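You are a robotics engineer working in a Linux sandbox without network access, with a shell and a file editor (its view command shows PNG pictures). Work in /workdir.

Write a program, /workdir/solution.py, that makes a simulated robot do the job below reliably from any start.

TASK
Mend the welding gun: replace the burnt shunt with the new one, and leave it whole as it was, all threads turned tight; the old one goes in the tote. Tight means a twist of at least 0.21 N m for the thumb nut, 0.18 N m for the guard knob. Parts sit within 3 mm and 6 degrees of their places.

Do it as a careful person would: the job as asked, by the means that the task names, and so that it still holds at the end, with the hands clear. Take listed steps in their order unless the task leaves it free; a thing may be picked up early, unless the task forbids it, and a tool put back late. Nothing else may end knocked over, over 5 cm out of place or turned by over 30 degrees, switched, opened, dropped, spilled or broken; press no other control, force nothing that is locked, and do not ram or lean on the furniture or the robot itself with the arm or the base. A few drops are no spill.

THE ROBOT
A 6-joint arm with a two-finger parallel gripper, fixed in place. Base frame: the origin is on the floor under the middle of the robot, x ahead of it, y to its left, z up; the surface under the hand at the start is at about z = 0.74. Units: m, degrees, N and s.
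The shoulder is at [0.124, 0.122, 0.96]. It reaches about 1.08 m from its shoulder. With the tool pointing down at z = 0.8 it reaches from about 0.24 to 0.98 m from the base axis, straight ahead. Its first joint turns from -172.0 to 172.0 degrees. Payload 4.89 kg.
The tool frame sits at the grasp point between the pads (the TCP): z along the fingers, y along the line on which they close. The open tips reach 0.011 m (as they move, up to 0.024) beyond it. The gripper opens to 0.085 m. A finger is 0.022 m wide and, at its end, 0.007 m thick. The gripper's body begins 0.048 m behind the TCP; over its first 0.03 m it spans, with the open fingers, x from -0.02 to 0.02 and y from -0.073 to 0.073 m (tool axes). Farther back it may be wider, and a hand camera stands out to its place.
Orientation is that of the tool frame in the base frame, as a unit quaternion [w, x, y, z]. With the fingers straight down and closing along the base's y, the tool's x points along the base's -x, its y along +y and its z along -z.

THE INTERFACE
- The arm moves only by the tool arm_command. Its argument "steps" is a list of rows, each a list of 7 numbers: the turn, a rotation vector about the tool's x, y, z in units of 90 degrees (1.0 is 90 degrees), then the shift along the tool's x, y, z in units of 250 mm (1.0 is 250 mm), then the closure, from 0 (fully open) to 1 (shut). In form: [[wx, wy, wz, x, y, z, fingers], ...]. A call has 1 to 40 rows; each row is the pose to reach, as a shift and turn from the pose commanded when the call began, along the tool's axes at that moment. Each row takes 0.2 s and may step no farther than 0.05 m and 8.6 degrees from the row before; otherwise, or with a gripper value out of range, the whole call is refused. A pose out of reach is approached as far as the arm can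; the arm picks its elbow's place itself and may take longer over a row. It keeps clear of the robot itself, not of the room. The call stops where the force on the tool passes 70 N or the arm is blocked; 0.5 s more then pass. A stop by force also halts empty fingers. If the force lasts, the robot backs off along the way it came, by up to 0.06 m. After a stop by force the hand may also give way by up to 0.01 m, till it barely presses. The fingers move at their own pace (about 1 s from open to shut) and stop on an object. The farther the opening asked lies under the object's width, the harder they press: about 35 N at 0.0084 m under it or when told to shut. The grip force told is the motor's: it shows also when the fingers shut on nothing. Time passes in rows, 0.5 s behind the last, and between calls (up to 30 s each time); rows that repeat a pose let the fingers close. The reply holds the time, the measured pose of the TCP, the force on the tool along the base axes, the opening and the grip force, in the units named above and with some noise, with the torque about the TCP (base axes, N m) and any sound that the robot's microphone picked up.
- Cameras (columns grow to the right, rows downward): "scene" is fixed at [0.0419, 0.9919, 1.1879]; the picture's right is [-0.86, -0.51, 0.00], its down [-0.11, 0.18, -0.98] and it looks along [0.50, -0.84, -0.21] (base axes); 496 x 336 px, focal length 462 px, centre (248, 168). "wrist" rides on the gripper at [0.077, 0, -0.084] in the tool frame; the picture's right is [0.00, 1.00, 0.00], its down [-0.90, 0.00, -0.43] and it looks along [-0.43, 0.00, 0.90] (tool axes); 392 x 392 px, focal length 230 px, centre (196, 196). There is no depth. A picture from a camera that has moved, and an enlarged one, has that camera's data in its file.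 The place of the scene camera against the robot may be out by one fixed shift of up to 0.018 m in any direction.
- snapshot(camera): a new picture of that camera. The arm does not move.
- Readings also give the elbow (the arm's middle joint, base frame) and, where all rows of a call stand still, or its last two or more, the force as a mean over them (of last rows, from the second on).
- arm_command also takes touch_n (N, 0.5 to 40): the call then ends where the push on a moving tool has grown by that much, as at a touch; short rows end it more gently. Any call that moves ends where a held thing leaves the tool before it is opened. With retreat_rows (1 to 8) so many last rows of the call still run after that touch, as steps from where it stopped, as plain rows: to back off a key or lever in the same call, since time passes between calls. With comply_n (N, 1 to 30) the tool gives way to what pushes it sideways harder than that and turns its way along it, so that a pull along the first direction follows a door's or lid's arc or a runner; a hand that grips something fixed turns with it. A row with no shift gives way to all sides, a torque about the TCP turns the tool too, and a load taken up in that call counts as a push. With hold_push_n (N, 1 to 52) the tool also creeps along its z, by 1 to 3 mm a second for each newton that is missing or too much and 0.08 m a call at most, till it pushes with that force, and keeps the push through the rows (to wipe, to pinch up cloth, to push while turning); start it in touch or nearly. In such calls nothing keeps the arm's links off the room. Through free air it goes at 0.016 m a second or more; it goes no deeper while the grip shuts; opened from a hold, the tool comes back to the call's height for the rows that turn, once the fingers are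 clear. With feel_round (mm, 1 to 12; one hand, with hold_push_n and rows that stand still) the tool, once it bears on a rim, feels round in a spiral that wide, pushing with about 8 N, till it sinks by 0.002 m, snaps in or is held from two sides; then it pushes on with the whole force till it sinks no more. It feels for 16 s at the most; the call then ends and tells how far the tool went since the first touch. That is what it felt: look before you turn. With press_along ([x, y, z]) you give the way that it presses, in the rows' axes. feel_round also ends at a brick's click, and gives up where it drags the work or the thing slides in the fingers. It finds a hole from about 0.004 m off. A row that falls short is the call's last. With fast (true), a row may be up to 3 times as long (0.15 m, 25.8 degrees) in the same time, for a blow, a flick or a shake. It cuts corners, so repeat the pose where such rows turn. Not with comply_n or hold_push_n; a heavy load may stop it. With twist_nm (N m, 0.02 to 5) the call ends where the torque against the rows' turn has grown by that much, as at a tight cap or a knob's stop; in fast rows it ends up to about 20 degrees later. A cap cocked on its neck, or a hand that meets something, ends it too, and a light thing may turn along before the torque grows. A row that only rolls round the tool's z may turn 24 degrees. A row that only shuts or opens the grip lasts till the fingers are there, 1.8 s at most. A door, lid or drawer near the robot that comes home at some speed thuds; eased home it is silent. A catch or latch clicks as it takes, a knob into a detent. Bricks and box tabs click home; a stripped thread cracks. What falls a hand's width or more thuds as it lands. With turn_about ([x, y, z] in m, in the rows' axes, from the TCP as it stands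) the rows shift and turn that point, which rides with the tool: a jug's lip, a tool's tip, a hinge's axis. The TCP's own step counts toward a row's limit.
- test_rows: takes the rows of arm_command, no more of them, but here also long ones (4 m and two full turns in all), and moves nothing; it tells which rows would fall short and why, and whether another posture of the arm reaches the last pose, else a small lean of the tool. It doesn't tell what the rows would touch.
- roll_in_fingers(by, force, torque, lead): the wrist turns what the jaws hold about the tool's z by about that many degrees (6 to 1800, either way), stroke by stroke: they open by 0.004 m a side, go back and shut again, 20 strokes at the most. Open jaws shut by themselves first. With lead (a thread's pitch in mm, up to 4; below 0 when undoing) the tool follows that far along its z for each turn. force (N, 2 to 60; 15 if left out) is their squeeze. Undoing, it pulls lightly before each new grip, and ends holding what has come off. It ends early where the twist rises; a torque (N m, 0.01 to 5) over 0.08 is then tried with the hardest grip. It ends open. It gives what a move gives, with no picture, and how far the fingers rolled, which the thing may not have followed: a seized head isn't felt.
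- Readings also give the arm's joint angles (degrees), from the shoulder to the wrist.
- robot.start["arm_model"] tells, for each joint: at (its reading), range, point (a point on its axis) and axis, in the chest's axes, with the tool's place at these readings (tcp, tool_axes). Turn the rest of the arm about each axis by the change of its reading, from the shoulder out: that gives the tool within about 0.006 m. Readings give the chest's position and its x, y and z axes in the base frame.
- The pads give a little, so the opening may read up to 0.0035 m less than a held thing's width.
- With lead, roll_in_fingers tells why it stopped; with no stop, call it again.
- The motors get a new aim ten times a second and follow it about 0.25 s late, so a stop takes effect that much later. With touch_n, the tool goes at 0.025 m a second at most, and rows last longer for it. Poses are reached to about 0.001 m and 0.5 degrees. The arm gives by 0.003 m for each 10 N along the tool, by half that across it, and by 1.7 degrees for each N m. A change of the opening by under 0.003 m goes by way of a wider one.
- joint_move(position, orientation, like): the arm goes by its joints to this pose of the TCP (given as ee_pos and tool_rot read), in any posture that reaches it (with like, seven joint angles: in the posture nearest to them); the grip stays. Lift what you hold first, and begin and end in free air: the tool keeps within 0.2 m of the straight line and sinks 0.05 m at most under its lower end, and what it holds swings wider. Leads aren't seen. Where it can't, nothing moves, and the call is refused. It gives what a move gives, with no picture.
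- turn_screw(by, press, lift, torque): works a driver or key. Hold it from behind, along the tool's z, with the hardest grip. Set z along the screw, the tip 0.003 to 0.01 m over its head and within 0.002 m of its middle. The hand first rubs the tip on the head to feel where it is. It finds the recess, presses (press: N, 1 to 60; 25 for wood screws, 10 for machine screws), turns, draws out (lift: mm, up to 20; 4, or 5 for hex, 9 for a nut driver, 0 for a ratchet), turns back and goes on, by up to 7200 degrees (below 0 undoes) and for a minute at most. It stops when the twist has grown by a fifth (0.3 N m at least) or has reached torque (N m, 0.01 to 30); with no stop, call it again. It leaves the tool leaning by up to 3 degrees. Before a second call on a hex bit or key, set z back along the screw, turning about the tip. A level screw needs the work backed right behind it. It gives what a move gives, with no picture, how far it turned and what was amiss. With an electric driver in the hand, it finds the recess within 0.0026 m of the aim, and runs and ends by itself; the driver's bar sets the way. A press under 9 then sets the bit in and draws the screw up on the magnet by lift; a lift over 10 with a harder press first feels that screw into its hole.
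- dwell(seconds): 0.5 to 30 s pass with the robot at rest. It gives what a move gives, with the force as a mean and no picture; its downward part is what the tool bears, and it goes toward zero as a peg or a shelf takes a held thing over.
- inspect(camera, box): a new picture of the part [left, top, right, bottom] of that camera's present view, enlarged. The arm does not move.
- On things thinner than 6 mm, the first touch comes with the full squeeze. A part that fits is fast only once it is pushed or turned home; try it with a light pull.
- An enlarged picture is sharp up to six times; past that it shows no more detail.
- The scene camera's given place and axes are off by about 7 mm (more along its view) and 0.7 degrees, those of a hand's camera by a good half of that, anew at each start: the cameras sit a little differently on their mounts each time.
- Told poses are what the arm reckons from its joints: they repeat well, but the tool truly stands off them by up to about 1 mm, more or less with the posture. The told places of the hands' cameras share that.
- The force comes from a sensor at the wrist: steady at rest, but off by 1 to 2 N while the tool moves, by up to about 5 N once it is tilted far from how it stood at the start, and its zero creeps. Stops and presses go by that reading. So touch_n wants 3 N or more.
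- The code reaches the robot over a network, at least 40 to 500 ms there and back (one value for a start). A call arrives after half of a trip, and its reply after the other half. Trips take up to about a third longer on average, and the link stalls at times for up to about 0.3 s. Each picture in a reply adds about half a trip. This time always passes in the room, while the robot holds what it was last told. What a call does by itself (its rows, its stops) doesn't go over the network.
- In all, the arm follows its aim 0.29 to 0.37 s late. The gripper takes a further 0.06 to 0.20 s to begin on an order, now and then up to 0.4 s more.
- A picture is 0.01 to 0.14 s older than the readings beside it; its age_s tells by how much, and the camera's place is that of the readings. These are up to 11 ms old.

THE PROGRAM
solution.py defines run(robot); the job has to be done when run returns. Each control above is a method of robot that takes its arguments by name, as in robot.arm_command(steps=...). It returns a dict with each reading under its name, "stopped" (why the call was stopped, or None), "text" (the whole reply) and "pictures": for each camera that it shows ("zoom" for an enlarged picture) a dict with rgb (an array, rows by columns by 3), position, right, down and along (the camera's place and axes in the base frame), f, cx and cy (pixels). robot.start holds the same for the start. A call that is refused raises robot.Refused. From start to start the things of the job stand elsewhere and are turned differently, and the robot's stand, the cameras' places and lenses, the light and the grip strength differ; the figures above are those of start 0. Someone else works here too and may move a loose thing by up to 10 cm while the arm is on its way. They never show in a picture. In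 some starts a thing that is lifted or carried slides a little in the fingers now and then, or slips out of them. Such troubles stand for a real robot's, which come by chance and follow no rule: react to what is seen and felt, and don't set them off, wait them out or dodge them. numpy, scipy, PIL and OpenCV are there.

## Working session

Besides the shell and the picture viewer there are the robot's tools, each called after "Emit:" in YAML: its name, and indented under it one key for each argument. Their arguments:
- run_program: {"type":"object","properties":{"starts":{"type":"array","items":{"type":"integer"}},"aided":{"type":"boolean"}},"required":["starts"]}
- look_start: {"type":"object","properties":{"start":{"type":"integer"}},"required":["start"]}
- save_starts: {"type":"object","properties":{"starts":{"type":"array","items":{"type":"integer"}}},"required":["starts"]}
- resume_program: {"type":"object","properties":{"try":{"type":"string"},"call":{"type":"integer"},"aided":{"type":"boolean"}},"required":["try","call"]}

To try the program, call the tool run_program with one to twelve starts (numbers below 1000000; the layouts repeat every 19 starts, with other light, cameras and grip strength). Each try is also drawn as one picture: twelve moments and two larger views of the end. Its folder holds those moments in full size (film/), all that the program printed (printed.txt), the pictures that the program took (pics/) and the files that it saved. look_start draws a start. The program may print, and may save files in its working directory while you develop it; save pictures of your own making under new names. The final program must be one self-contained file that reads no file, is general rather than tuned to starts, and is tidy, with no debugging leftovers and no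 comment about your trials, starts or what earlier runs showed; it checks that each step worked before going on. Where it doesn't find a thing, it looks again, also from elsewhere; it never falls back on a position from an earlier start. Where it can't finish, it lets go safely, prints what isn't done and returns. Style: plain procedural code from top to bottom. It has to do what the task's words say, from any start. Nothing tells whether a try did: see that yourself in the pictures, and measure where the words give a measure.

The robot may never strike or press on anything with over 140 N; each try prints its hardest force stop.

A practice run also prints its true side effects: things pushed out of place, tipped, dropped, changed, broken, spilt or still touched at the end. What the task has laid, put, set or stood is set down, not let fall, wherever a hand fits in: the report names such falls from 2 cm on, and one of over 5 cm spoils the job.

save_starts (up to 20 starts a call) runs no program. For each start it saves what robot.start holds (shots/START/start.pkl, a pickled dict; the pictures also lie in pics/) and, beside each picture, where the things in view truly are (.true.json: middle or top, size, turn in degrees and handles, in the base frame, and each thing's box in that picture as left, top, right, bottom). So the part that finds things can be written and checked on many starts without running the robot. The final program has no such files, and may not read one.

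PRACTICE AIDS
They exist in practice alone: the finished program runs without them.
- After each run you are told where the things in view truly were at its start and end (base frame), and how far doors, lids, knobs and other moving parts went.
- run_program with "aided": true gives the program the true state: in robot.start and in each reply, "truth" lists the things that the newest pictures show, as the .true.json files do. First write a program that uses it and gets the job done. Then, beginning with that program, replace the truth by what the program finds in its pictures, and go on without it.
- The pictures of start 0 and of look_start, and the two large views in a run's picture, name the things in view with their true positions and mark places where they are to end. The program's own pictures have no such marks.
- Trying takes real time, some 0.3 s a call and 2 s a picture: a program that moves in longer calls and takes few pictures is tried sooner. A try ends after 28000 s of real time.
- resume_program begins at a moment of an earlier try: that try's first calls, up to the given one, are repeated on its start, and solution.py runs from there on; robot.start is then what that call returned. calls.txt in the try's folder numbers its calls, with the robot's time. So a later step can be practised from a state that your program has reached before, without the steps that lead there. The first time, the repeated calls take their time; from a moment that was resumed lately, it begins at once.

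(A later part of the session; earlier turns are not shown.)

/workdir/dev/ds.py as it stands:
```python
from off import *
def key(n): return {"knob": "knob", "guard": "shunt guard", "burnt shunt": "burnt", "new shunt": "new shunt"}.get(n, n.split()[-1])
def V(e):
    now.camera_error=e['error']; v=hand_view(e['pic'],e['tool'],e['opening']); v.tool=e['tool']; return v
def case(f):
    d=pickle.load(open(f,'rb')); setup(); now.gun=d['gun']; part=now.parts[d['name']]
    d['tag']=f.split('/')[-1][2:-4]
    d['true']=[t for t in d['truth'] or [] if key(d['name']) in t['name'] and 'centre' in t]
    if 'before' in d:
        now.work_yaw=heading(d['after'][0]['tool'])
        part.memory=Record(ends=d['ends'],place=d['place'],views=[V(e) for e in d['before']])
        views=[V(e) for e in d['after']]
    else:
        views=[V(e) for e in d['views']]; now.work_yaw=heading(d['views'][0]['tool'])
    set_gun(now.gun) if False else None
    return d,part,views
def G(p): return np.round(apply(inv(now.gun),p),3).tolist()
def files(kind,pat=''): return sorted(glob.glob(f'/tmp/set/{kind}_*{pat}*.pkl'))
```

```bash
cd /workdir/dev; sed -n 850,1240p main.py
```

```text
    yield views, [change(part, old, new) for old, new in zip(part.memory.views, views)]
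    yield views, [oddity(part, view) for view in views]
    round_about = apply(now.gun, [(-0.22, 0, 0), *lattice((0, -0.22), (0.32, -0.32), 0)])
    for centre in (part.place[:3, 3], *round_about):
        views = overview(centre[None])
        yield views, [oddity(part, view) for view in views]


def likely_points(part, views, maps):
    """The points on the bench or the gun, likeliest first, on which the maps agree; a small part is a lone spot."""
    axis, bench = np.arange(-0.45, 0.45, 0.005), now.gun[2, 3]
    centre = np.mean([view.camera[:2, 3] for view in views], axis=0)
    grid = lattice(axis, axis, np.arange(0.008, 0.15, 0.007)) + [*centre, bench]
    grid = grid[(grid[:, 2] < bench + 0.02) | (clearance(grid, (part.name,), GUN) < 0.04)]
    ring = cv2.circle(np.zeros((45, 45), np.uint8), (22, 22), 22, 1)
    score = 0.0
    for view, shown in zip(views, maps):
        if part.kind.is_round:
            shown = cv2.GaussianBlur(cv2.morphologyEx(shown, cv2.MORPH_OPEN, np.ones((3, 3))), (0, 0), 4)
            shown = np.maximum(shown - 0.7 * cv2.dilate(shown, ring), 0.0)
        else:
            shown = cv2.GaussianBlur(shown, (0, 0), 12)
        score += map_coordinates(shown ** 0.7, project(view, grid).T[::-1], order=1)
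    points = []
    while score.max() > 0.8 and len(points) < (4 if part.kind.is_round else 2):
        points.append(grid[np.argmax(score)])
        score[norm(grid[:, :2] - points[-1][:2], axis=1) < 1.1 * part.kind.size[0]] = 0.0
    return points


def best_pose(kind, merit, bounds, rolls):
    """The greatest merit and its pose, within bounds on a part's middle, pitch and yaw, and in any range of roll."""
    def cost(values):
        return -merit(values[:3].T, Rotation.from_euler("xyz", values[[5, 3, 4]].T, degrees=True).as_matrix())

    best = min((differential_evolution(cost, [*bounds, span], popsize=30, maxiter=150, tol=0.001, seed=seed,
                                       polish=False, vectorized=True, updating="deferred")
                for seed, span in enumerate(rolls)), key=lambda result: result.fun)
    turn = Rotation.from_euler("xyz", best.x[[5, 3, 4]], degrees=True).as_rotvec()
    return -best.fun, nudge([*best.x[:3], *turn]) @ pose(z=-kind.size[2] / 2)


def fit_silhouettes(kind, views, maps, point):
    """The merit and the pose, any way up, in which a big part covers most of its silhouettes and least beside."""
    fields = []
    for view, shown in zip(views, maps):
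        mask = cv2.morphologyEx(np.uint8(shown > 0.4), cv2.MORPH_OPEN, np.ones((2, 2)), anchor=(0, 0))
        outside = cv2.distanceTransform(1 - mask, cv2.DIST_L2, 3)
        fields.append(view.seen * (1.7 / (outside + 1) - 0.7))

    def areas(view, turns):
        return abs(unit(view.camera[:3, 3] - point) @ turns @ kind.skin[:, 3:].T)

    def merit(middles, turns):
        points = middles[:, None] + (kind.skin[:, :3] - [0, 0, kind.size[2] / 2]) @ turns.transpose(0, 2, 1)
        covered = sum(areas(view, turns) * sample(field, project(view, points)) for view, field in zip(views, fields))
        return covered.sum(1) - np.clip(now.gun[2, 3] - points[..., 2].min(1), 0, None)

    heights = now.gun[2, 3] + np.array([0.01, 0.16])
    bounds = [*np.add.outer(point[:2], (-0.07, 0.07)), heights, (-60, 60), (-20, 200)]
    best, lying = best_pose(kind, merit, bounds, [(roll_by - 40, roll_by + 40) for roll_by in range(0, 360, 45)])
    return best / sum(areas(view, lying[:3, :3]).sum() for view in views), lying


def fit_drums(kind, views, point):
    """The merit and the pose, any way up, in which a round part best follows the edges and colours of close views.

    Edges that all run one way count for little, since any straight thing has them.
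    """
    fields = []
    for view in views:
        millimetre = pixels_per_metre(view, pose(*point)) / 1000
        image = cv2.GaussianBlur(view.image, (0, 0), 0.25 * millimetre)
        edges = edge_field(image, (6 + 0.08 * image.mean(-1)) / millimetre)[0]
        field = np.float32(np.dstack([edges.real, edges.imag, kind.tint(image)]) * view.seen[..., None])
        fields.append(np.mean([cv2.GaussianBlur(field, (0, 0), blur * millimetre) for blur in (0.4, 1.2)], axis=0))

    def merit(middles, turns):
        axes = turns[:, :, 2]
        feet = (middles - axes * kind.top / 2)[:, None]
        support = length = colour = 0.0
        for view, field in zip(views, fields):
            sight = unit(view.camera[:3, 3] - middles)
            side = unit(np.cross(axes, sight))
            frames = np.stack([np.cross(side, axes), side, axes], 1)
            row = np.rint(np.degrees(np.arcsin((sight * axes).sum(1))) / 3 + 30).astype(int)
            start, end = (project(view, feet + (kind.lines[:, :3] + share * kind.lines[:, 3:]) @ frames)
                          for share in (-0.5, 0.5))
            spans = (end - start) @ [1, 1j]
            ways, lengths = np.exp(2j * np.angle(spans)), abs(spans) * kind.in_sight[row]
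            on_edges = -lengths * (sample(field, (start + end) / 2) @ [1, -1j, 0] * ways).real
            support += on_edges.sum(1) - 0.8 * abs((on_edges * ways).sum(1))
            length += lengths.sum(1) - 0.8 * abs((lengths * ways).sum(1))
            colour += (sample(field, project(view, feet + kind.probes @ frames))[..., 2] * kind.shares[row]).sum(1)
        return support / length + 0.6 * colour / len(views)

    heights = np.maximum(point[2] + np.array([-0.02, 0.02]), now.gun[2, 3] + kind.top / 2 + np.array([-0.002, 0.012]))
    bounds = [*np.add.outer(point[:2], (-0.022, 0.022)), heights, (0, 0), (-230, 230)]
    return best_pose(kind, merit, bounds, [(0, 90 if kind.two_faced else 180)] * 6)


def is_another(part, middle):
    """Whether another small part is known to be there."""
    gaps = [middle - middle_of(other.kind, other.place) for other in now.parts.values()
            if other.kind.is_round and other is not part]
    return any(norm(gap[:2]) < 0.02 and abs(gap[2]) < 0.009 for gap in gaps)


def examine(part, point):
    """Look closely at a point from three sides; give the merit and the pose of a round part's best fit there."""
    kind, views = part.kind, []
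    for station in [(-0.06, -0.11, 0), (0.04, 0, 0), (-0.06, 0.11, 0)]:
        stand_over(apply(pose(*point, now.work_yaw), station), 0.22)
        views.append(look(part, point, 0.055))
    rough = fit_drums(kind, views, point)
    merit, lying = max(rough, fit_drums(kind, views, middle_of(kind, rough[1])), key=lambda fit: fit[0])
    middle = middle_of(kind, lying)
    if lying[2, 2] > 0 and tilt(lying) < 10:
        lying = settled(level_at(kind, middle, now.work_yaw))
    return 0.0 if is_another(part, middle) else merit, lying


def size_up(part, views, maps, point):
    """The merit and the pose of a big part's best fit at this point; where it lies level, a close look settles it."""
    kind = part.kind
    merit, lying = fit_silhouettes(kind, views, maps, point)
    place = level_place(part, level_at(kind, middle_of(kind, lying), heading(lying)))
    if place is not None and norm(middle_of(kind, place) - middle_of(kind, lying)) < 0.015:
        return 1.0, place
    return merit, lying


def locate(part):
    """The pose, any way up, of a part that has gone astray; the longer the search, the poorer a fit will do."""
    kind, best, checked = part.kind, 0.0, []
    open_for(part)
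    for count, (views, maps) in enumerate(sightings(part)):
        enough = kind.likeness - 0.02 * count
        former = [middle_of(kind, part.memory.place)] if kind.is_round else []
        for point in likely_points(part, views, maps) + former:
            if best > enough or kind.is_round and any(norm(point - other) < 0.015 for other in checked):
                continue
            checked.append(point)
            merit, lying = examine(part, point) if kind.is_round else size_up(part, views, maps, point)
            if merit > best:
                best, part.place = merit, lying
        if best > enough:
            return part.place
    raise Setback(f"the {part.name} is nowhere to be seen")


# ---------------------------------------------------------------- finding the gun

def gun_from_scene():
    """Where the fixed camera sees the most yellow at the guard's height, within the arm's reach."""
    view = make_view(now.robot.snapshot(camera="scene")["pictures"]["scene"])
    axis = np.arange(-0.9, 0.9, 0.005)
    grid = lattice(axis, axis, BENCH_Z + 0.11).reshape(len(axis), len(axis), 3)
    rgb = sample(view.image, project(view, grid))
    yellow = is_yellow(rgb) * (rgb[..., 1] - rgb[..., 2])
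    yellow = cv2.GaussianBlur(yellow * (abs(norm(grid[..., :2], axis=2) - 0.65) < 0.25), (0, 0), 8)
    return grid[np.unravel_index(np.argmax(yellow), yellow.shape)][:2]


def find_gun():
    """Find the guard with the wrist camera; the teal transformer tells which way round the gun stands."""
    guard = now.parts["guard"]
    x, y = gun_from_scene()
    ahead = np.degrees(np.arctan2(*now.robot.start["ee_pos"][1::-1]))
    stations = [(np.hypot(x, y) - 0.03, np.degrees(np.arctan2(y, x)))]
    stations += [(0.6, ahead + side) for side in (0, 30, -30, 60, -60)]
    for distance, bearing in stations:
        go(pose(yaw=bearing) @ pointing_down(distance, 0, BENCH_Z + 0.36, 180))
        view = look()
        place = find(view, guard, pose(*now.tool[:2, 3], BENCH_Z + guard.offset[2]), 0.3, lifts=(-0.004, 0.004))
        if place is not None:
            place = pose(*place[:2, 3], BENCH_Z + guard.offset[2], heading(place))

            def teal(gun):
                top = lattice(np.linspace(0.03, 0.11, 9), np.linspace(0.07, 0.16, 9), SHELF[2])
                return np.mean(sample(view.image, project(view, apply(gun, top))[None]) @ [-1, 2, -1])

            set_gun(max((place @ pose(z=-guard.offset[2], yaw=turn) for turn in (0, 180)), key=teal))
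            return
    raise Setback("the gun is nowhere to be seen")


def set_gun(gun):
    now.gun = gun
    now.work_yaw = min((heading(gun), heading(gun) + 180),
                       key=lambda yaw: abs(wrist_angle(pointing_down(*gun[:3, 3], yaw))))
    for part in now.parts.values():
        part.seat = pose(*apply(gun, part.offset), now.work_yaw)
        if part.on_gun:
            part.place = part.seat


def feel_height():
    """Touch the guard's top to learn the true height of the work."""
    set_opening(0.008)
    top = now.parts["guard"].offset[2] + GUARD.top
    touch = pointing_down(*apply(now.gun, (-0.045, 0, top + FINGER_REACH)), now.work_yaw)
    travel(raised(touch, 0.035))
    if not lower(raised(touch, -0.03)):
        raise Setback("the guard was not felt")
    set_gun(raised(now.gun, now.tool[2, 3] - touch[2, 3]))
    rise()
    set_opening(FULL_OPENING)


def calibrate():
    """Fit the wrist camera's error and the gun's place to the guard's outline in views from all round."""
    guard = now.parts["guard"]
    views, mounts = [], []
    for station in [(0, 0, 0.23, -90), (0, 0, 0.23, 90), (0, 0, 0.23, 0), (0, 0, 0.185, 0),
                    (0.1, 0.25, 0.38, 0), (0.1, -0.25, 0.38, 0)]:
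        travel(pose(*now.gun[:3, 3], now.work_yaw) @ pointing_down(*station))
        tool = now.tool
        views.append(look())
        mounts.append(inv(tool) @ views[-1].told)
    now.mount[:3, 3] = np.mean(mounts, axis=0)[:3, 3]
    now.mount[:3, :3] = Rotation.from_matrix(np.array(mounts)[:, :3, :3]).mean().as_matrix()

    def unpack(values):
        return now.camera_error @ nudge(values[:6] / 1000), pose(values[6] / 1000, values[7] / 1000, 0, values[8] / 10)

    def misfits(values):
        error, change = unpack(values)
        return np.concatenate([misfit(view, guard.seat @ change, edges, view.told @ error)
                               for view, edges in zip(views, traced)])

    values = np.zeros(9)
    for reach in (16, 10, 6, 3, 2, 2):
        error, change = unpack(values)
        for view in views:
            view.camera = view.told @ error
        traced = [trace(view, GUARD, guard.seat @ change, reach) for view in views]
        values = least_squares(misfits, values, loss="cauchy", f_scale=reach / 6).x
    if np.sum(abs(misfits(values)) < 0.8) < 0.5 * len(views) * len(GUARD.edges):
        raise Setback("the guard's outline does not fit the pictures")
    now.camera_error, change = unpack(values)
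    set_gun(guard.seat @ change @ inv(guard.seat) @ now.gun)
    return views[-2:]


def survey():
    """Find the gun, the new shunt and the tote."""
    find_gun()
    feel_height()
    views = calibrate()
    for part, side in ((now.parts["tote"], -0.3), (now.parts["new shunt"], 0.3)):
        found = [find(view, part, now.gun, 0.55) for view in views]
        found = [place for place in found if place is not None]
        part.place = found[0] if found else now.gun @ pose(y=side)
        if not found and not seek(part):
            raise Setback(f"the {part.name} is nowhere to be seen")


# ---------------------------------------------------------------- taking and setting down

def shut_on(part):
    """Grip the part; a nut or washer by its flats, since its corners give a poor hold."""
    kind = part.kind
    for remaining in reversed(range(3)):
        set_opening(kind.shut_to)
        width = now.reading["opening"]
        fits = abs(width - kind.width) < 0.005
        if fits and (width < kind.flats or not remaining):
            return
        set_opening(open_width(kind))
        if not fits:
            raise Setback(f"the fingers shut to {1000 * width:.0f} mm, which is not the {part.name}")
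        roll(15 if now.reading["joint angles"][6] > -100 else -15, 0.0)


def take_hold(part, hold):
    now.held, now.hold, now.grip, part.on_gun = part, hold, now.reading["opening"], False


def comes_free(part):
    """Try to lift the held part off its stud; where it is fast, ease back and let go."""
    start = now.tool
    if not move(raised(start, part.kind.pin + 0.004), step=0.002, touch_n=6 if part.kind.pitch else 15):
        return True
    move(start)
    leave_on_gun(part)
    return False


def leave_on_gun(part):
    release()
    part.on_gun, part.place = True, raised(part.seat, part.gap)


def release():
    part, now.held = now.held, None
    part.place = pose(*(now.tool @ now.hold)[:3, 3], heading(now.tool @ now.hold))
    set_opening(open_width(part.kind))


def hover_height(kind):
    """How far above the grasp the fingertips are clear of the part."""
    return kind.size[2] + FINGER_REACH - kind.hold[2, 3] + 0.008


STANCES = np.array([pointing_down(0, 0, 0, 0) @ turned(about_x=slope) @ turned(about_y=lean)
                    for slope, lean in product(range(-24, 25, 8), range(-60, 61, 4))])
SIDEWAYS = (*range(60, 121, 15), *range(240, 301, 15))      # yaws in which the wrist leans clear of gun and robot


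def most_upright(kind, hold, width):
    """The hand's best stance for setting down a part that is held askew.

    Gives how awkward it is (in degrees), and the hold on a level place just under part and fingers.
    """
    ups = STANCES[:, 2, :3]
    tips, body, foot = ((points @ ups.T).min(0) for points in
                        (finger_tips(width), hand_body(width), apply(hold, kind.skin[:, :3])))
    upright = abs(ups @ hold[:3, 2]) if kind.two_faced else ups @ hold[:3, 2]
    left, lean = np.degrees(np.arccos(np.clip([upright, -ups[:, 2]], -1, 1)))
    on_end = (abs(ups @ hold[:3, 0]) > 0.7) & (not kind.is_round)
    left[left > np.where(on_end, 65, 125)] = 180        # it would fall back on its head
    awkward = (np.maximum(left, 10) + 0.25 * lean + 1000 * np.maximum(foot - tips, 0)
               + 360 * (body < np.minimum(tips, foot) + 0.006))
    best = np.argmin(awkward)
    under = pose(*middle_of(kind, STANCES[best] @ hold)[:2], min(tips[best], foot[best]))
    return awkward[best], inv(STANCES[best]) @ under


def askew_grasps(part, lying):
    """The ways to grip the part as it lies: merit, tool pose, the pose to come from, and the opening."""
    kind = part.kind
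    floor = apply(lying, kind.skin[:, :3])[:, 2].min()
    for (middle, line, width), side in product(kind.handles, (1, -1)):
        x, y, rise = side * lying[:3, :3] @ line
        straight = (pointing_down(*apply(lying, middle), np.degrees(np.arctan2(y, x)) + 90)
                    @ turned(about_x=-np.degrees(np.arcsin(np.clip(rise, -0.5, 0.5)))))
        for lean, shift in product((-28, -14, 0, 15, 30, 45, 60), (-0.007, 0.0, 0.007)):
            tool = straight @ turned(about_y=lean) @ pose(shift, 0, -0.012)
            tool = raised(tool, max(0.0, floor + 0.003 - apply(tool, finger_tips(width))[:, 2].min()))
            hold = inv(tool) @ lying
            x, y, z = apply(hold, kind.skin[:, :3]).T
            palm = (z + 0.03 + 0.5 * np.clip(abs(x) - 0.02, 0, 0.06)).min()
            fingers = np.max([abs(x) - 0.016, width / 2 + 0.005 - abs(y), z - 0.022], axis=0).min()
            beside, _, beyond = apply(hold, middle)
            drawbacks = (1.3e-4 * most_upright(kind, hold, width)[0] + 4e-7 * lean ** 2 - 3 * min(palm, fingers, 0.0)
                         + 0.3 * abs(beside) + max(0.0, beyond - 0.015) + 0.023 * kind.weight * abs(middle[0])
                         + 0.2 * max(0.0, abs(rise) - 0.6))
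            above = pose(*-0.06 * straight[:3, 2]) @ tool
            yield ease(part, lying, tool, width + 0.018) - drawbacks, tool, above, width + 0.018


def lift_out(part, height):
    """Lift the held part; where it catches under something, draw it aside toward more room. Tell whether it came."""
    for _ in range(4):
        start = now.tool
        if not move(raised(start, height - start[2, 3]), step=0.004, touch_n=12):
            return True
        move(raised(start, 0.001), step=0.004, touch_n=12)
        lying = start @ now.hold
        points = np.vstack([apply(lying, part.kind.skin[:, :3]), apply(start, finger_tips(now.grip))])
        x, y = max(circle(0, 0, 0.012, 12)[:, :2], key=lambda shift: np.minimum(
            clearance(points + [*shift, 0], (part.name,), fixtures_beside(part, lying)), 0.01).sum())
        move(pose(x, y) @ now.tool, step=0.002, touch_n=8)
    return False


def fetch(part, lying):
    """Try to grip a part that lies askew and to set it on the open bench, as upright as the hand can."""
    kind, spot = part.kind, free_spot(part)
    memory = picture_way(part, lying, spot)
    _, grasp, above, opening = max(askew_grasps(part, lying), key=lambda option: option[0])
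    now.blocked.append(grasp)           # should this fail, the hand will come another way
    set_opening(opening)
    travel(above)
    if lower(grasp):
        move(pose(*0.002 * unit((above - grasp)[:3, 3])) @ now.tool)
    if norm((now.tool - grasp)[:3, 3]) < 0.014:
        set_opening(0.0)
    if 0.003 < now.reading["opening"] < opening - 0.005:
        take_hold(part, inv(now.tool) @ lying)
        span = norm(apply(now.hold, kind.skin[:, :3]), axis=1).max()        # it may swing down this far
        if lift_out(part, now.gun[2, 3] + CARRY_HEIGHT + span):
            now.blocked.pop()
            part.memory, now.hold = memory, most_upright(kind, now.hold, now.grip)[1]
            set_down(part, spot, span / 2, SIDEWAYS)
            return
        now.held = None
    set_opening(opening)
    move(above @ inv(grasp) @ now.tool, step=0.005, touch_n=15)
```

```bash
cd /workdir/dev; sed -n 1240,1600p main.py
```

```text
def is_on_stud(part, place):
    return apart(place, part.seat) < 0.004 and tilt(place) < 10 and -0.004 < (place - part.seat)[2, 3] < part.kind.pin


def is_at_hand(part, place):
    """Whether the part stands level here, with room for the usual grasp."""
    kind = part.kind
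    if place[2, 2] < 0.99999 or not kind.is_round and place[2, 3] > now.gun[2, 3] + 0.006:
        return False
    return ease(part, place, hand_pose(part, place, kind.hold), open_width(kind)) > -0.008


def recover(part):
    """Find a part that has gone astray, and see to it that it stands level where the hand can take it."""
    for _ in range(3):
        lying = locate(part)
        part.on_gun = lying[2, 2] > 0 and is_on_stud(part, lying)
        if part.on_gun or is_at_hand(part, lying):
            part.place, part.lost = pose(*lying[:3, 3], heading(lying)), False
            return
        fetch(part, lying)
    raise Setback(f"the {part.name} does not stand level yet")


def approach(part, just_seen=False):
    """Bring the open fingers just above the part and measure where it is; give the pose of the grasp."""
    kind = part.kind
    open_for(part)
    for _ in range(TRIES):
        hover = raised(hand_pose(part, part.place, kind.hold), hover_height(kind))
        travel(hover)
        place = look_closely(part, part.place, 0.012 if kind.is_round or part.on_gun else 0.1)
        if place is None and not just_seen:
            part.lost = True
            just_seen = not (part.on_gun or kind.is_round) and seek(part)
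            if just_seen:
                continue
            now.blocked.append(hover)
            raise Setback(f"the {part.name} is not where it was")
        part.place = part.place if place is None else place
        grasp = hand_pose(part, part.place, kind.hold)
        if apart(grasp, hover) < 0.015 and abs(wrap(heading(grasp) - heading(hover))) < 20:
            go(raised(grasp, hover_height(kind)))
            return grasp
    raise Setback(f"the {part.name} does not stay in one place")


def reach_down(part, grasp):
    if lower(grasp) and now.tool[2, 3] > grasp[2, 3] + 0.002:
        now.blocked.append(now.tool)
        raise Setback(f"the fingers met something beside the {part.name}")


def new_grip(axis, wrist):
    """Turn the open hand by whole facets to about this wrist angle, with the TCP at the place `axis`."""
    roll(FACET * round((now.reading["joint angles"][6] - wrist) / FACET), axis[2, 3] - now.tool[2, 3])
    if apart(now.tool, axis) > 0.0008 or tilt(now.tool) > 0.8:
        move(pointing_down(*axis[:3, 3], heading(now.tool)))


def stroke(part, direction):
    """One swing of the wrist on a thread, upward (1) or downward (-1); tell whether the twist stopped it."""
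    kind = part.kind
    new_grip(raised(part.seat @ inv(kind.hold), part.gap), direction * SWING)
    shut_on(part)
    turn = now.reading["joint angles"][6] + direction * SWING
    part.gap = min(part.gap + kind.pitch * turn / 360, kind.thread)
    part.place = raised(part.seat, part.gap)
    return roll(turn, kind.pitch * turn / 360, twist_nm=0.3 if direction < 0 else 2.0)


def unscrew(part):
    """Undo it stroke by stroke; near the thread's end, try after each whether it comes away."""
    kind = part.kind
    for _ in range(15):
        stroke(part, 1)
        if part.gap < kind.thread - kind.pitch / 2:
            set_opening(open_width(kind))
            continue
        take_hold(part, kind.hold)
        if comes_free(part):
            return
    raise Setback(f"the {part.name} does not come off its thread")


def record_stud(part):
    """A nut or the knob shows exactly where its stud is, and so where the parts under it belong."""
    for other in now.parts.values():
        if other.kind.is_round and other.offset[:2] == part.offset[:2]:
            other.seat = pose(*part.place[:2, 3], other.seat[2, 3], now.work_yaw)
    front, rear = (now.parts[name].seat[:3, 3] for name in ("front nut", "rear nut"))
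    yaw = np.degrees(np.arctan2(*(rear - front)[1::-1]))
    shunt = now.parts["new shunt"]
    shunt.seat = pose(*(front + rear)[:2] / 2, shunt.seat[2, 3], yaw)


def take(part, destination):
    """Get the part into the hand and clear of its stud."""
    if now.held is part:
        return
    was_lost = part.lost
    if was_lost:
        recover(part)
    part.memory = picture_way(part, part.place, destination)
    grasp = approach(part, was_lost)
    part.memory.place, on_gun = part.place, part.on_gun
    part.lost = not on_gun              # a grasp that fails may upset a loose part
    reach_down(part, grasp)
    if on_gun and part.kind.pitch:
        record_stud(part)
        unscrew(part)
    else:
        shut_on(part)
        part.lost = False
        take_hold(part, part.kind.hold)
        if on_gun and not comes_free(part):
            raise Setback(f"the {part.name} sticks on its studs")


def foot_height(place):
    """How far the held part's underside is above this place."""
    return (now.tool @ now.hold)[2, 3] - place[2, 3]


def set_down(part, place, doubt=0.0, turns=None):
    """Lower the held part till it bears, and let go only if that is at about the place's height."""
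    goal = hand_pose(part, place, now.hold, turns)
    sag = 0.01 + 0.12 * part.kind.size[0] + doubt       # how much lower it may hang if it has slid
    travel(raised(goal, sag + 0.005))
    if not lower(raised(goal, -0.008 - doubt)) or foot_height(place) > sag:
        now.blocked.append(now.tool)
        raise Setback(f"the {part.name} found no level place to stand")
    release()
    part.place[2, 3] = place[2, 3]


def park(part):
    """Lay the part aside; the rear washer has its shortest way to the transformer's top."""
    spot = pose(*apply(now.gun, SHELF), now.work_yaw)
    if part.name != "rear washer" or any(apart(spot, tool) < 0.03 for tool in now.blocked):
        spot = free_spot(part)
    take(part, spot)
    set_down(part, spot)
    rise()


def discard(part):
    """Lay the part in the tote, which is looked at again from just above its rim."""
    tote = now.parts["tote"]
    take(part, tote.place)
    now.aside = tote.name
    for _ in range(TRIES):
        travel(raised(hand_pose(part, tote.place, now.hold), TOTE.top + 0.025))
        place = look_closely(tote, tote.place, 0.12)
        if place is None:
            seek(tote)
            continue
        moved, tote.place = apart(place, tote.place), place
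        if moved < 0.008:
            set_down(part, raised(place, TOTE_FLOOR))
            rise()
            break
    now.aside = None
    if now.held is part:
        raise Setback("the tote does not stay in one place")
    place = look_closely(part, part.place, 0.03)
    if place is None or apart(place, tote.place) > 0.04:
        raise Setback(f"the {part.name} is not seen in the tote")


# ---------------------------------------------------------------- putting together

def measure_hold(part):
    """See how the part sits in the fingers; where it has not slid, only its sideways place is in doubt."""
    usual = now.tool @ part.kind.hold
    place = look_closely(part, now.tool @ now.hold, 0.012, (0.002, -0.001, -0.004, -0.007, -0.01))
    if place is None or tilt(place @ inv(usual)) > 8:
        raise Setback(f"the {part.name} does not sit well in the fingers")
    if part.kind.is_round and tilt(place @ inv(usual)) < 3.5 and abs(place[2, 3] - usual[2, 3]) < 0.002:
        level = look_closely(part, usual, 0.012)
        place = place if level is None else level
    now.hold = inv(now.tool) @ place


def slip_on(part):
    """Lower the held part over its stud, as far as its seat or the start of its thread."""
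    kind = part.kind
    rest = raised(part.seat, kind.thread if kind.pitch else 0.0)
    margin = 0.002 if kind.pitch else 0.003
    for _ in range(3):
        travel(raised(hand_pose(part, part.seat, now.hold), kind.pin + 0.008 + 0.04 * kind.size[0]))
        measure_hold(part)
        goal = hand_pose(part, rest, now.hold)
        go(raised(goal, part.seat[2, 3] + kind.pin + 0.005 - rest[2, 3]))
        lower(raised(goal, -0.005))
        if foot_height(rest) > margin:
            command([[0] * 6] * 5, hold_push_n=8, feel_round=4)
            if foot_height(rest) > margin:
                move(raised(now.tool, 0.002))
                lower(raised(now.tool, -foot_height(rest) - 0.005))
        if abs(foot_height(rest)) <= margin:
            return
        go(raised(now.tool, kind.pin + 0.014 - foot_height(part.seat)), step=0.004)
    raise Setback(f"the {part.name} does not go onto its stud")


def start_thread(part):
    """Turn the held part back and then on under a light push, and try it with a light pull."""
    for wrist in (-SWING, SWING):
        axis = pose(*(now.tool @ now.hold)[:3, 3])
        goal = axis @ pose(yaw=now.reading["joint angles"][6] - wrist) @ inv(axis) @ now.tool
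        move(goal, pivot=now.hold[:3, 3], hold_push_n=5)
    part.gap = part.kind.thread - part.kind.pitch * 2 * SWING / 360
    if comes_free(part):
        raise Setback(f"the {part.name} did not take on its thread")


def tighten(part):
    """Run it down by quick strokes; the last turns are made by feel, till the twist is reached twice over."""
    kind = part.kind
    seated = part.seat @ inv(kind.hold)
    while part.gap > 1.5 * kind.pitch:
        stopped = stroke(part, -1)
        set_opening(open_width(kind))
        if stopped:
            break
    reached = 0
    for _ in range(12):
        new_grip(raised(seated, min(part.gap, kind.pitch) / 2), 0)
        reading = note(now.robot.roll_in_fingers(by=720, force=20, torque=kind.torque, lead=1000 * kind.pitch))
        set_opening(open_width(kind))
        reached = reached + 1 if "rose to the torque" in reading["text"] else 0
        if reached == 2:
            part.gap = 0.0
            return
    raise Setback(f"the {part.name} does not get tight")


def is_seated(part, place):
    return place is not None and norm((place - part.seat)[:3, 3]) < 0.003 and tilt(place) < 5


def check_seat(part):
    """Look whether the part sits where it belongs; if it does not seem to, look once more from higher up."""
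    kind = part.kind
    go(raised(now.tool, hover_height(kind)))
    travel(raised(hand_pose(part, part.seat, kind.hold), hover_height(kind)))
    part.place = part.seat
    if not (is_seated(part, look_closely(part, part.seat, 0.006, (0.0, 0.003)))
            or is_seated(part, level_place(part, part.seat))):
        part.lost = True
        raise Setback(f"the {part.name} is not seen on its seat")


def fit(part):
    kind = part.kind
    if now.held is part:
        park(part)
    if part.lost or not part.on_gun:
        take(part, part.seat)
        slip_on(part)
        if kind.pitch:
            start_thread(part)
        else:
            leave_on_gun(part)
    elif kind.pitch:
        reach_down(part, approach(part))
    if kind.pitch:
        tighten(part)
    check_seat(part)


# ---------------------------------------------------------------- the job

def persist(action, *arguments):
    """Carry out one step, beginning anew from above after a setback."""
    deadline = now.reading["time_s"] + PATIENCE
    for attempt in range(TRIES):
        try:
            if attempt and now.gun is not None:
                rise()
            return action(*arguments)
        except Setback as why:
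            if attempt == TRIES - 1 or now.reading["time_s"] > deadline:
                raise
            print(f"Trying again: {why}.")


def withdraw():
    """Set down whatever is held and take the hand up and away from the gun."""
    if now.held is not None:
        persist(park, now.held)
    rise()
    travel(pointing_down(*apply(now.gun, (-0.05, 0, 0.3)), now.work_yaw))


def run(robot):
    start = robot.start
    now.robot, now.closure, now.held, now.gun, now.aside, now.blocked = robot, 0.0, None, None, None, []
    note(start)
    now.shoulder = np.add(start["chest position"], start["arm_model"]["point"][0])
    now.lens = make_view(start["pictures"]["wrist"])
    now.mount, now.camera_error = inv(now.tool) @ now.lens.told, np.eye(4)
    now.parts = {name: Record(name=name, kind=kind, offset=offset, place=None, gap=0.0, lost=False,
                              on_gun=name not in ("new shunt", "tote"))
                 for name, kind, offset in PARTS}

    fasteners = ["knob", "guard", "front nut", "rear nut", "front washer", "rear washer"]
    steps = [("find the gun, the tote and the new shunt", survey)]
    steps += [(f"take off the {name}", park, now.parts[name]) for name in fasteners]
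    steps += [("lay the burnt shunt in the tote", discard, now.parts["burnt shunt"])]
    steps += [(f"fit the {name}", fit, now.parts[name]) for name in ["new shunt", *reversed(fasteners)]]
    try:
        while steps:
            persist(*steps[0][1:])
            print(f"Done: {steps.pop(0)[0]}.")
    except (Setback, robot.Refused) as why:
        print(f"Stopped: {why}. Not done: {'; '.join(step[0] for step in steps)}.")
    try:
        if now.gun is not None:
            withdraw()
    except (Setback, robot.Refused) as why:
        print(f"The hand could not be taken clear: {why}.")
```

```bash
cd /workdir; ls runs | tail -20; cat dev/harness.py | head -150; cat dev/show.py; cat dev/t1.py
```

```text
035_start3
035_start6
036_start19
036_start20
036_start21
036_start22
036_start23
036_start24
036_start25
036_start26
036_start27
036_start28
036_start29
036_start30
037_start31
037_start32
037_start33
037_start34
037_start35
037_start36


# ================= development harness (never part of the final file) =================
import pickle as _pk
_LOG = []
import builtins as _bi
_F = open("log.txt", "w")
def print(*a):
    _bi.print(*a, file=_F, flush=True)
    if not str(a[0]).startswith(("   ", "Done")): _bi.print(*a)
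    if str(a[0]).startswith("Done"):
        _bi.print(f"   STATE at call {now.robot.n}", file=_F, flush=True)
        st = {k: getattr(now, k) for k in ("gun", "work_yaw", "mount", "camera_error", "shoulder", "closure")}
        st["parts"] = {n: {k: getattr(p, k) for k in ("place", "seat", "gap", "lost", "on_gun")} for n, p in now.parts.items()}
        _pk.dump(st, open(f"state_{now.robot.n}.pkl", "wb"))
class _Proxy:
    def __init__(self, robot):
        self._r = robot; self.start = robot.start; self.Refused = robot.Refused; self.truth = robot.start.get("truth"); self.n = 0
    def __getattr__(self, name):
        f = getattr(self._r, name)
        def call(**kw):
            r = f(**kw); self.n += 1
            if r.get("truth"): self.truth = r["truth"]
            if "ee_pos" in r:
                o = {k: v for k, v in kw.items() if k != "steps"}
                extra = [l for l in r["text"].split("\n") if not l.startswith(("time_s", "ee_pos", "tool_rot", "force", "mean force", "wrist_t", "opening", "grip_f", "joint", "elbow", "chest"))]
                q = r["tool_rot"]; R = Rotation.from_quat([*q[1:], q[0]]).as_matrix()
                print(f"   #{self.n} t{r['time_s']:.0f} {name[:4]}{len(kw.get('steps', []))} {o or ''} p{r['ee_pos']} h{heading(R):.1f} tl{tilt(R):.1f} j7 {r['joint angles'][6]} F{r.get('mean force', r['force'])} Tz{r['wrist_torque'][2]} o{r['opening']}", " | ".join(extra).replace("the force on the tool changed by as much as was asked","TOUCH").replace("; the commanded pose now lies on the row's line, as far along as the tool got","")[:300])
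            return r
        return call
def _truth(kind, place):
    key = {id(KNOB): "knob", id(NUT): "nut", id(WASHER): "washer", id(GUARD): "shunt guard", id(NEW_SHUNT): "new shunt", id(BURNT_SHUNT): "burnt", id(TOTE): "tote"}[id(kind)]
    out = []
    for t in now.robot.truth or []:
        if key in t["name"]:
            c = np.array(t.get("centre", t.get("top")), float); c[2] = t["foot_top_z"][0] if "foot_top_z" in t else c[2] - 0.004
            out.append((norm(c - place[:3, 3]), np.round((place[:3, 3] - c) * 1e3, 1).tolist(), round(float(wrap(heading(place) - t["yaw"] - (0 if kind is TOTE else 90), 180)), 1), t.get("tilt")))
    return min(out, key=lambda o: o[0])[1:] if out else None
_refine, _candidates, _hand_view, _run, _calibrate, _measure_hold, _find = refine, candidates, hand_view, run, calibrate, measure_hold, find
def hand_view(picture, tool, opening):
    view = _hand_view(picture, tool, opening); view.index = len(_LOG)
    _LOG.append(dict(n=now.robot.n, pic=picture, tool=tool, opening=opening, error=now.camera_error, truth=now.robot.truth, fits=[], asks=[]))
    if len(_LOG) > 1:
        with open("log_part.pkl", "ab") as f: _pk.dump(_LOG[-2], f)
        _LOG[-2] = dict(fits=[], asks=[])
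    return view
def candidates(view, kind, near, radius, swing):
    c = _candidates(view, kind, near, radius, swing); now.scores.update({id(p): s for s, p in c}); now.keep += c; return c
def refine(view, kind, place, free):
    r = _refine(view, kind, place, free); now.tried.append((now.scores[id(place)], *r)); return r
def find(view, part, near, radius, swing=90, lifts=(0.0,)):
    now.scores, now.tried, now.keep = {}, [], []
    place = _find(view, part, near, radius, swing, lifts)
    name = [k for k, v in globals().items() if v is part.kind and k.isupper()][0]
    _LOG[view.index]["asks"].append((name, near, radius, swing, lifts, place, view.camera, view.seen > 0.5))
    show = [t for t in now.tried if t[1] is place] or now.tried[:1]
    rest = max([min(1, t[0] / max(t[3], .01)) + t[2] for t in now.tried if show and apart(t[1], show[0][1]) > 0.002] + [0])
    for s, p, sup, vis in show:
        _LOG[view.index]["fits"].append((name, p))
        print(f"   @{view.index} {part.name} {'OK' if place is not None else 'NONE'} r{radius:.3f} free={len(lifts) > 1} score{s:.2f} sup{sup:.2f} vis{vis:.2f} merit{min(1, s / max(vis, .01)) + sup:.2f} next{rest:.2f} at{np.round(p[:3, 3], 4).tolist()} h{heading(p):.1f} tl{tilt(p):.1f} err{_truth(part.kind, p)}")
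    if not show: print(f"   @{view.index} {part.name} NONE no candidates")
    return place
def calibrate():
    v = _calibrate(); e = now.camera_error
    print("   CAL", np.round(e[:3, 3] * 1e3, 1), np.round(Rotation.from_matrix(e[:3, :3]).as_rotvec(degrees=True), 2), "gun", np.round(now.gun[:3, 3], 4), round(heading(now.gun), 2), _truth(GUARD, now.parts["guard"].seat))
    return v
def measure_hold(part):
    _measure_hold(part); d = now.hold @ inv(part.kind.hold)
    print("   HOLD", part.name, np.round((now.hold - part.kind.hold)[:3, 3] * 1e3, 1), np.round(Rotation.from_matrix(d[:3, :3]).as_rotvec(degrees=True), 1))
_locate, _askew, _examine, _likely, _fitsil, _set_down = locate, askew_grasps, examine, likely_points, fit_silhouettes, set_down
_DROPS = []; _EXAMS = []
def _true_all(part):
    key = {"knob": "knob", "guard": "shunt guard", "burnt shunt": "burnt", "new shunt": "new shunt"}.get(part.name, part.name.split()[-1])
    return [(np.round(apply(inv(now.gun), t["centre"]), 3).tolist(), round(float(wrap(t["yaw"] + 90 - heading(now.gun)))), t.get("tilt")) for t in now.robot.truth or [] if key in t["name"] and "centre" in t]
def _show(kind, p):
    return None if p is None else (np.round(apply(inv(now.gun) @ p, (0, 0, kind.size[2] / 2)), 3).tolist(), np.round(Rotation.from_matrix((inv(now.gun) @ p)[:3, :3]).as_euler("xyz", degrees=True)).tolist())
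def likely_points(part, views, maps):
    g = _likely(part, views, maps)
    _DROPS.append(dict(name=part.name, before=[v.index for v in part.memory.views], after=[v.index for v in views], ends=part.memory.ends, place=part.memory.place, gun=now.gun, truth=now.robot.truth, guesses=[pose(*p) for p in g]))
    _pk.dump(_DROPS, open("drops.pkl", "wb"))
    print("   POINTS", part.name, [np.round(apply(inv(now.gun), p), 3).tolist() for p in g], "TRUE", _true_all(part))
    return g
def fit_silhouettes(kind, views, maps, point):
    m, p = _fitsil(kind, views, maps, point); print("   SILH", round(m, 2), _show(kind, p)); return m, p
def examine(part, point):
    m, p = _examine(part, point)
    _EXAMS.append(dict(name=part.name, views=list(range(len(_LOG) - 3, len(_LOG))), point=point, gun=now.gun, truth=now.robot.truth, merit=m, pose=p))
    _pk.dump(_EXAMS, open("exams.pkl", "wb"))
    print("   EXAM", part.name, f"@{len(_LOG) - 3}", round(m, 2), _show(part.kind, p), "from", np.round(apply(inv(now.gun), point), 3).tolist())
    return m, p
def locate(part):
    p = None
    try: p = _locate(part)
    finally: print("   LOCATE", part.name, _show(part.kind, p), "TRUE", _true_all(part), "t", now.reading["time_s"])
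    return p
_lift_out = lift_out
def lift_out(part, height):
    a = now.tool; n = now.robot.n; r = _lift_out(part, height)
    print("   LIFT", r, "calls", now.robot.n - n, "shift", np.round((now.tool - a)[:2, 3], 3).tolist()); return r
def askew_grasps(part, lying):
    o = list(_askew(part, lying)); m, tool, above, w = max(o, key=lambda o: o[0]); r = inv(now.gun) @ tool
    a, hold = most_upright(part.kind, inv(tool) @ lying, w - 0.018)
    print("   FETCH", part.name, "merit", round(m, 4), "ease", round(ease(part, lying, tool, w), 4), "tcp", np.round(r[:3, 3], 3).tolist(), "h", round(heading(r)), "up", np.round(r[2, :3], 2).tolist(), "w", w, "awk", round(a), "stance up", np.round(hold[:3, 2], 2).tolist())
    return o
import os as _os, random as _random
_RNG = _random.Random(_os.urandom(4))
_STRESS = {}
_INJ = Record(left=None, count=0)
_take_hold, _command = take_hold, command
def take_hold(part, hold):
    _take_hold(part, hold)
    p, longest = _STRESS.get(part.name.split()[-1], (0, 0))
    _INJ.left = _RNG.uniform(0.03, longest) if _INJ.count < 4 and not part.lost and _RNG.random() < p else None
def command(rows, **options):
    if now.held is not None and _INJ.left is not None and "hold_push_n" not in options:
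        steps = norm(np.diff(np.vstack([[0, 0, 0], np.array(rows)[:, 3:]]), axis=0), axis=1).cumsum()
        if steps[-1] > _INJ.left:
            k = int(np.argmax(steps > _INJ.left)); part = now.held
            wide = float(1 - open_width(part.kind) / FULL_OPENING)
            out = [[*(np.divide(row[:3], 90)), *(np.divide(row[3:], 0.25)), now.closure if i < k else wide] for i, row in enumerate((rows + rows[-1:] * 2)[:min(40, k + 2)])]
            note(now.robot.arm_command(steps=np.array(out).tolist(), **options))
            print("DROP", part.name, "at", np.round(apply(inv(now.gun) @ now.tool @ now.hold, (0, 0, 0)), 3))
            now.held, _INJ.left = None, None; _INJ.count += 1
            part.place, part.lost = pose(*now.tool[:2, 3], now.gun[2, 3], heading(now.tool @ now.hold)), True
            set_opening(open_width(part.kind))
            _command([[0, 0, 0, 0, 0, -0.003]] * 3)
            raise Setback(f"the {part.name} was let go on purpose")
        _INJ.left -= steps[-1]
    return _command(rows, **options)
def run(robot):
    try:
        _run(_Proxy(robot))
    finally:
        with open("log_part.pkl", "ab") as f: _pk.dump(_LOG[-1], f)
# show.py run cols scale idx...
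import sys
from off import *
setup(); run=glob.glob(f'/workdir/runs/{sys.argv[1]}*')[0]; L=load_log(run); T=[]
idx=[]
for a in sys.argv[4:]:
    idx+= list(range(int(a.split('-')[0]),min(len(L),int(a.split('-')[1])+1))) if '-' in a else [int(a)]
sc=float(sys.argv[3])
for i in idx:
    e=L[i]; now.camera_error=e['error']; v=hand_view(e['pic'],e['tool'],e['opening']); v.seen[:]=1
    im=draw(v,getattr(M,e['fits'][0][0]),e['fits'][0][1],sc) if e['fits'] else draw(v,sc=sc)
    im=im.copy(); cv2.putText(im,f"@{i} #{e['n']}",(3,12),0,0.45,(0,255,0)); T.append(im)
mont(T,int(sys.argv[2]))
from ds import *
import sys,time
TT='036s19_00 036s19_07 036s19_08 036s19_10 036s20_03 036s20_04 036s20_07 036s22_00 036s22_20 036s22_23 036s23_00 036s25_01 036s26_01 036s27_00 036s28_05 036s28_08 036s29_00 036s29_17 036s30_00 036s30_06'.split()
tags=TT if sys.argv[1]=='T' else [l.split()[0] for l in sorted(open('/tmp/F0.txt'),key=lambda l:l.split()[2],reverse=True)][:20]
for tag in tags:
    d,part,views=case(f'/tmp/set/e_{tag}.pkl'); kind=part.kind; t0=time.time()
    r=fit_drums(kind,views,d['point']); m,p=max(r,fit_drums(kind,views,middle_of(kind,r[1])),key=lambda f:f[0])
    mid=middle_of(kind,p); t=min(d['true'],key=lambda t:norm(mid-t['centre'])) if d['true'] else dict(centre=mid*0)
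    print(tag,d['name'],'%.2f %.2f'%(r[0],m),'err',np.round((mid-t['centre'])*1e3),'tilt %.0f'%np.degrees(np.arccos(p[2,2])),t.get('tilt'),'%.1fs'%(time.time()-t0),flush=True)
```

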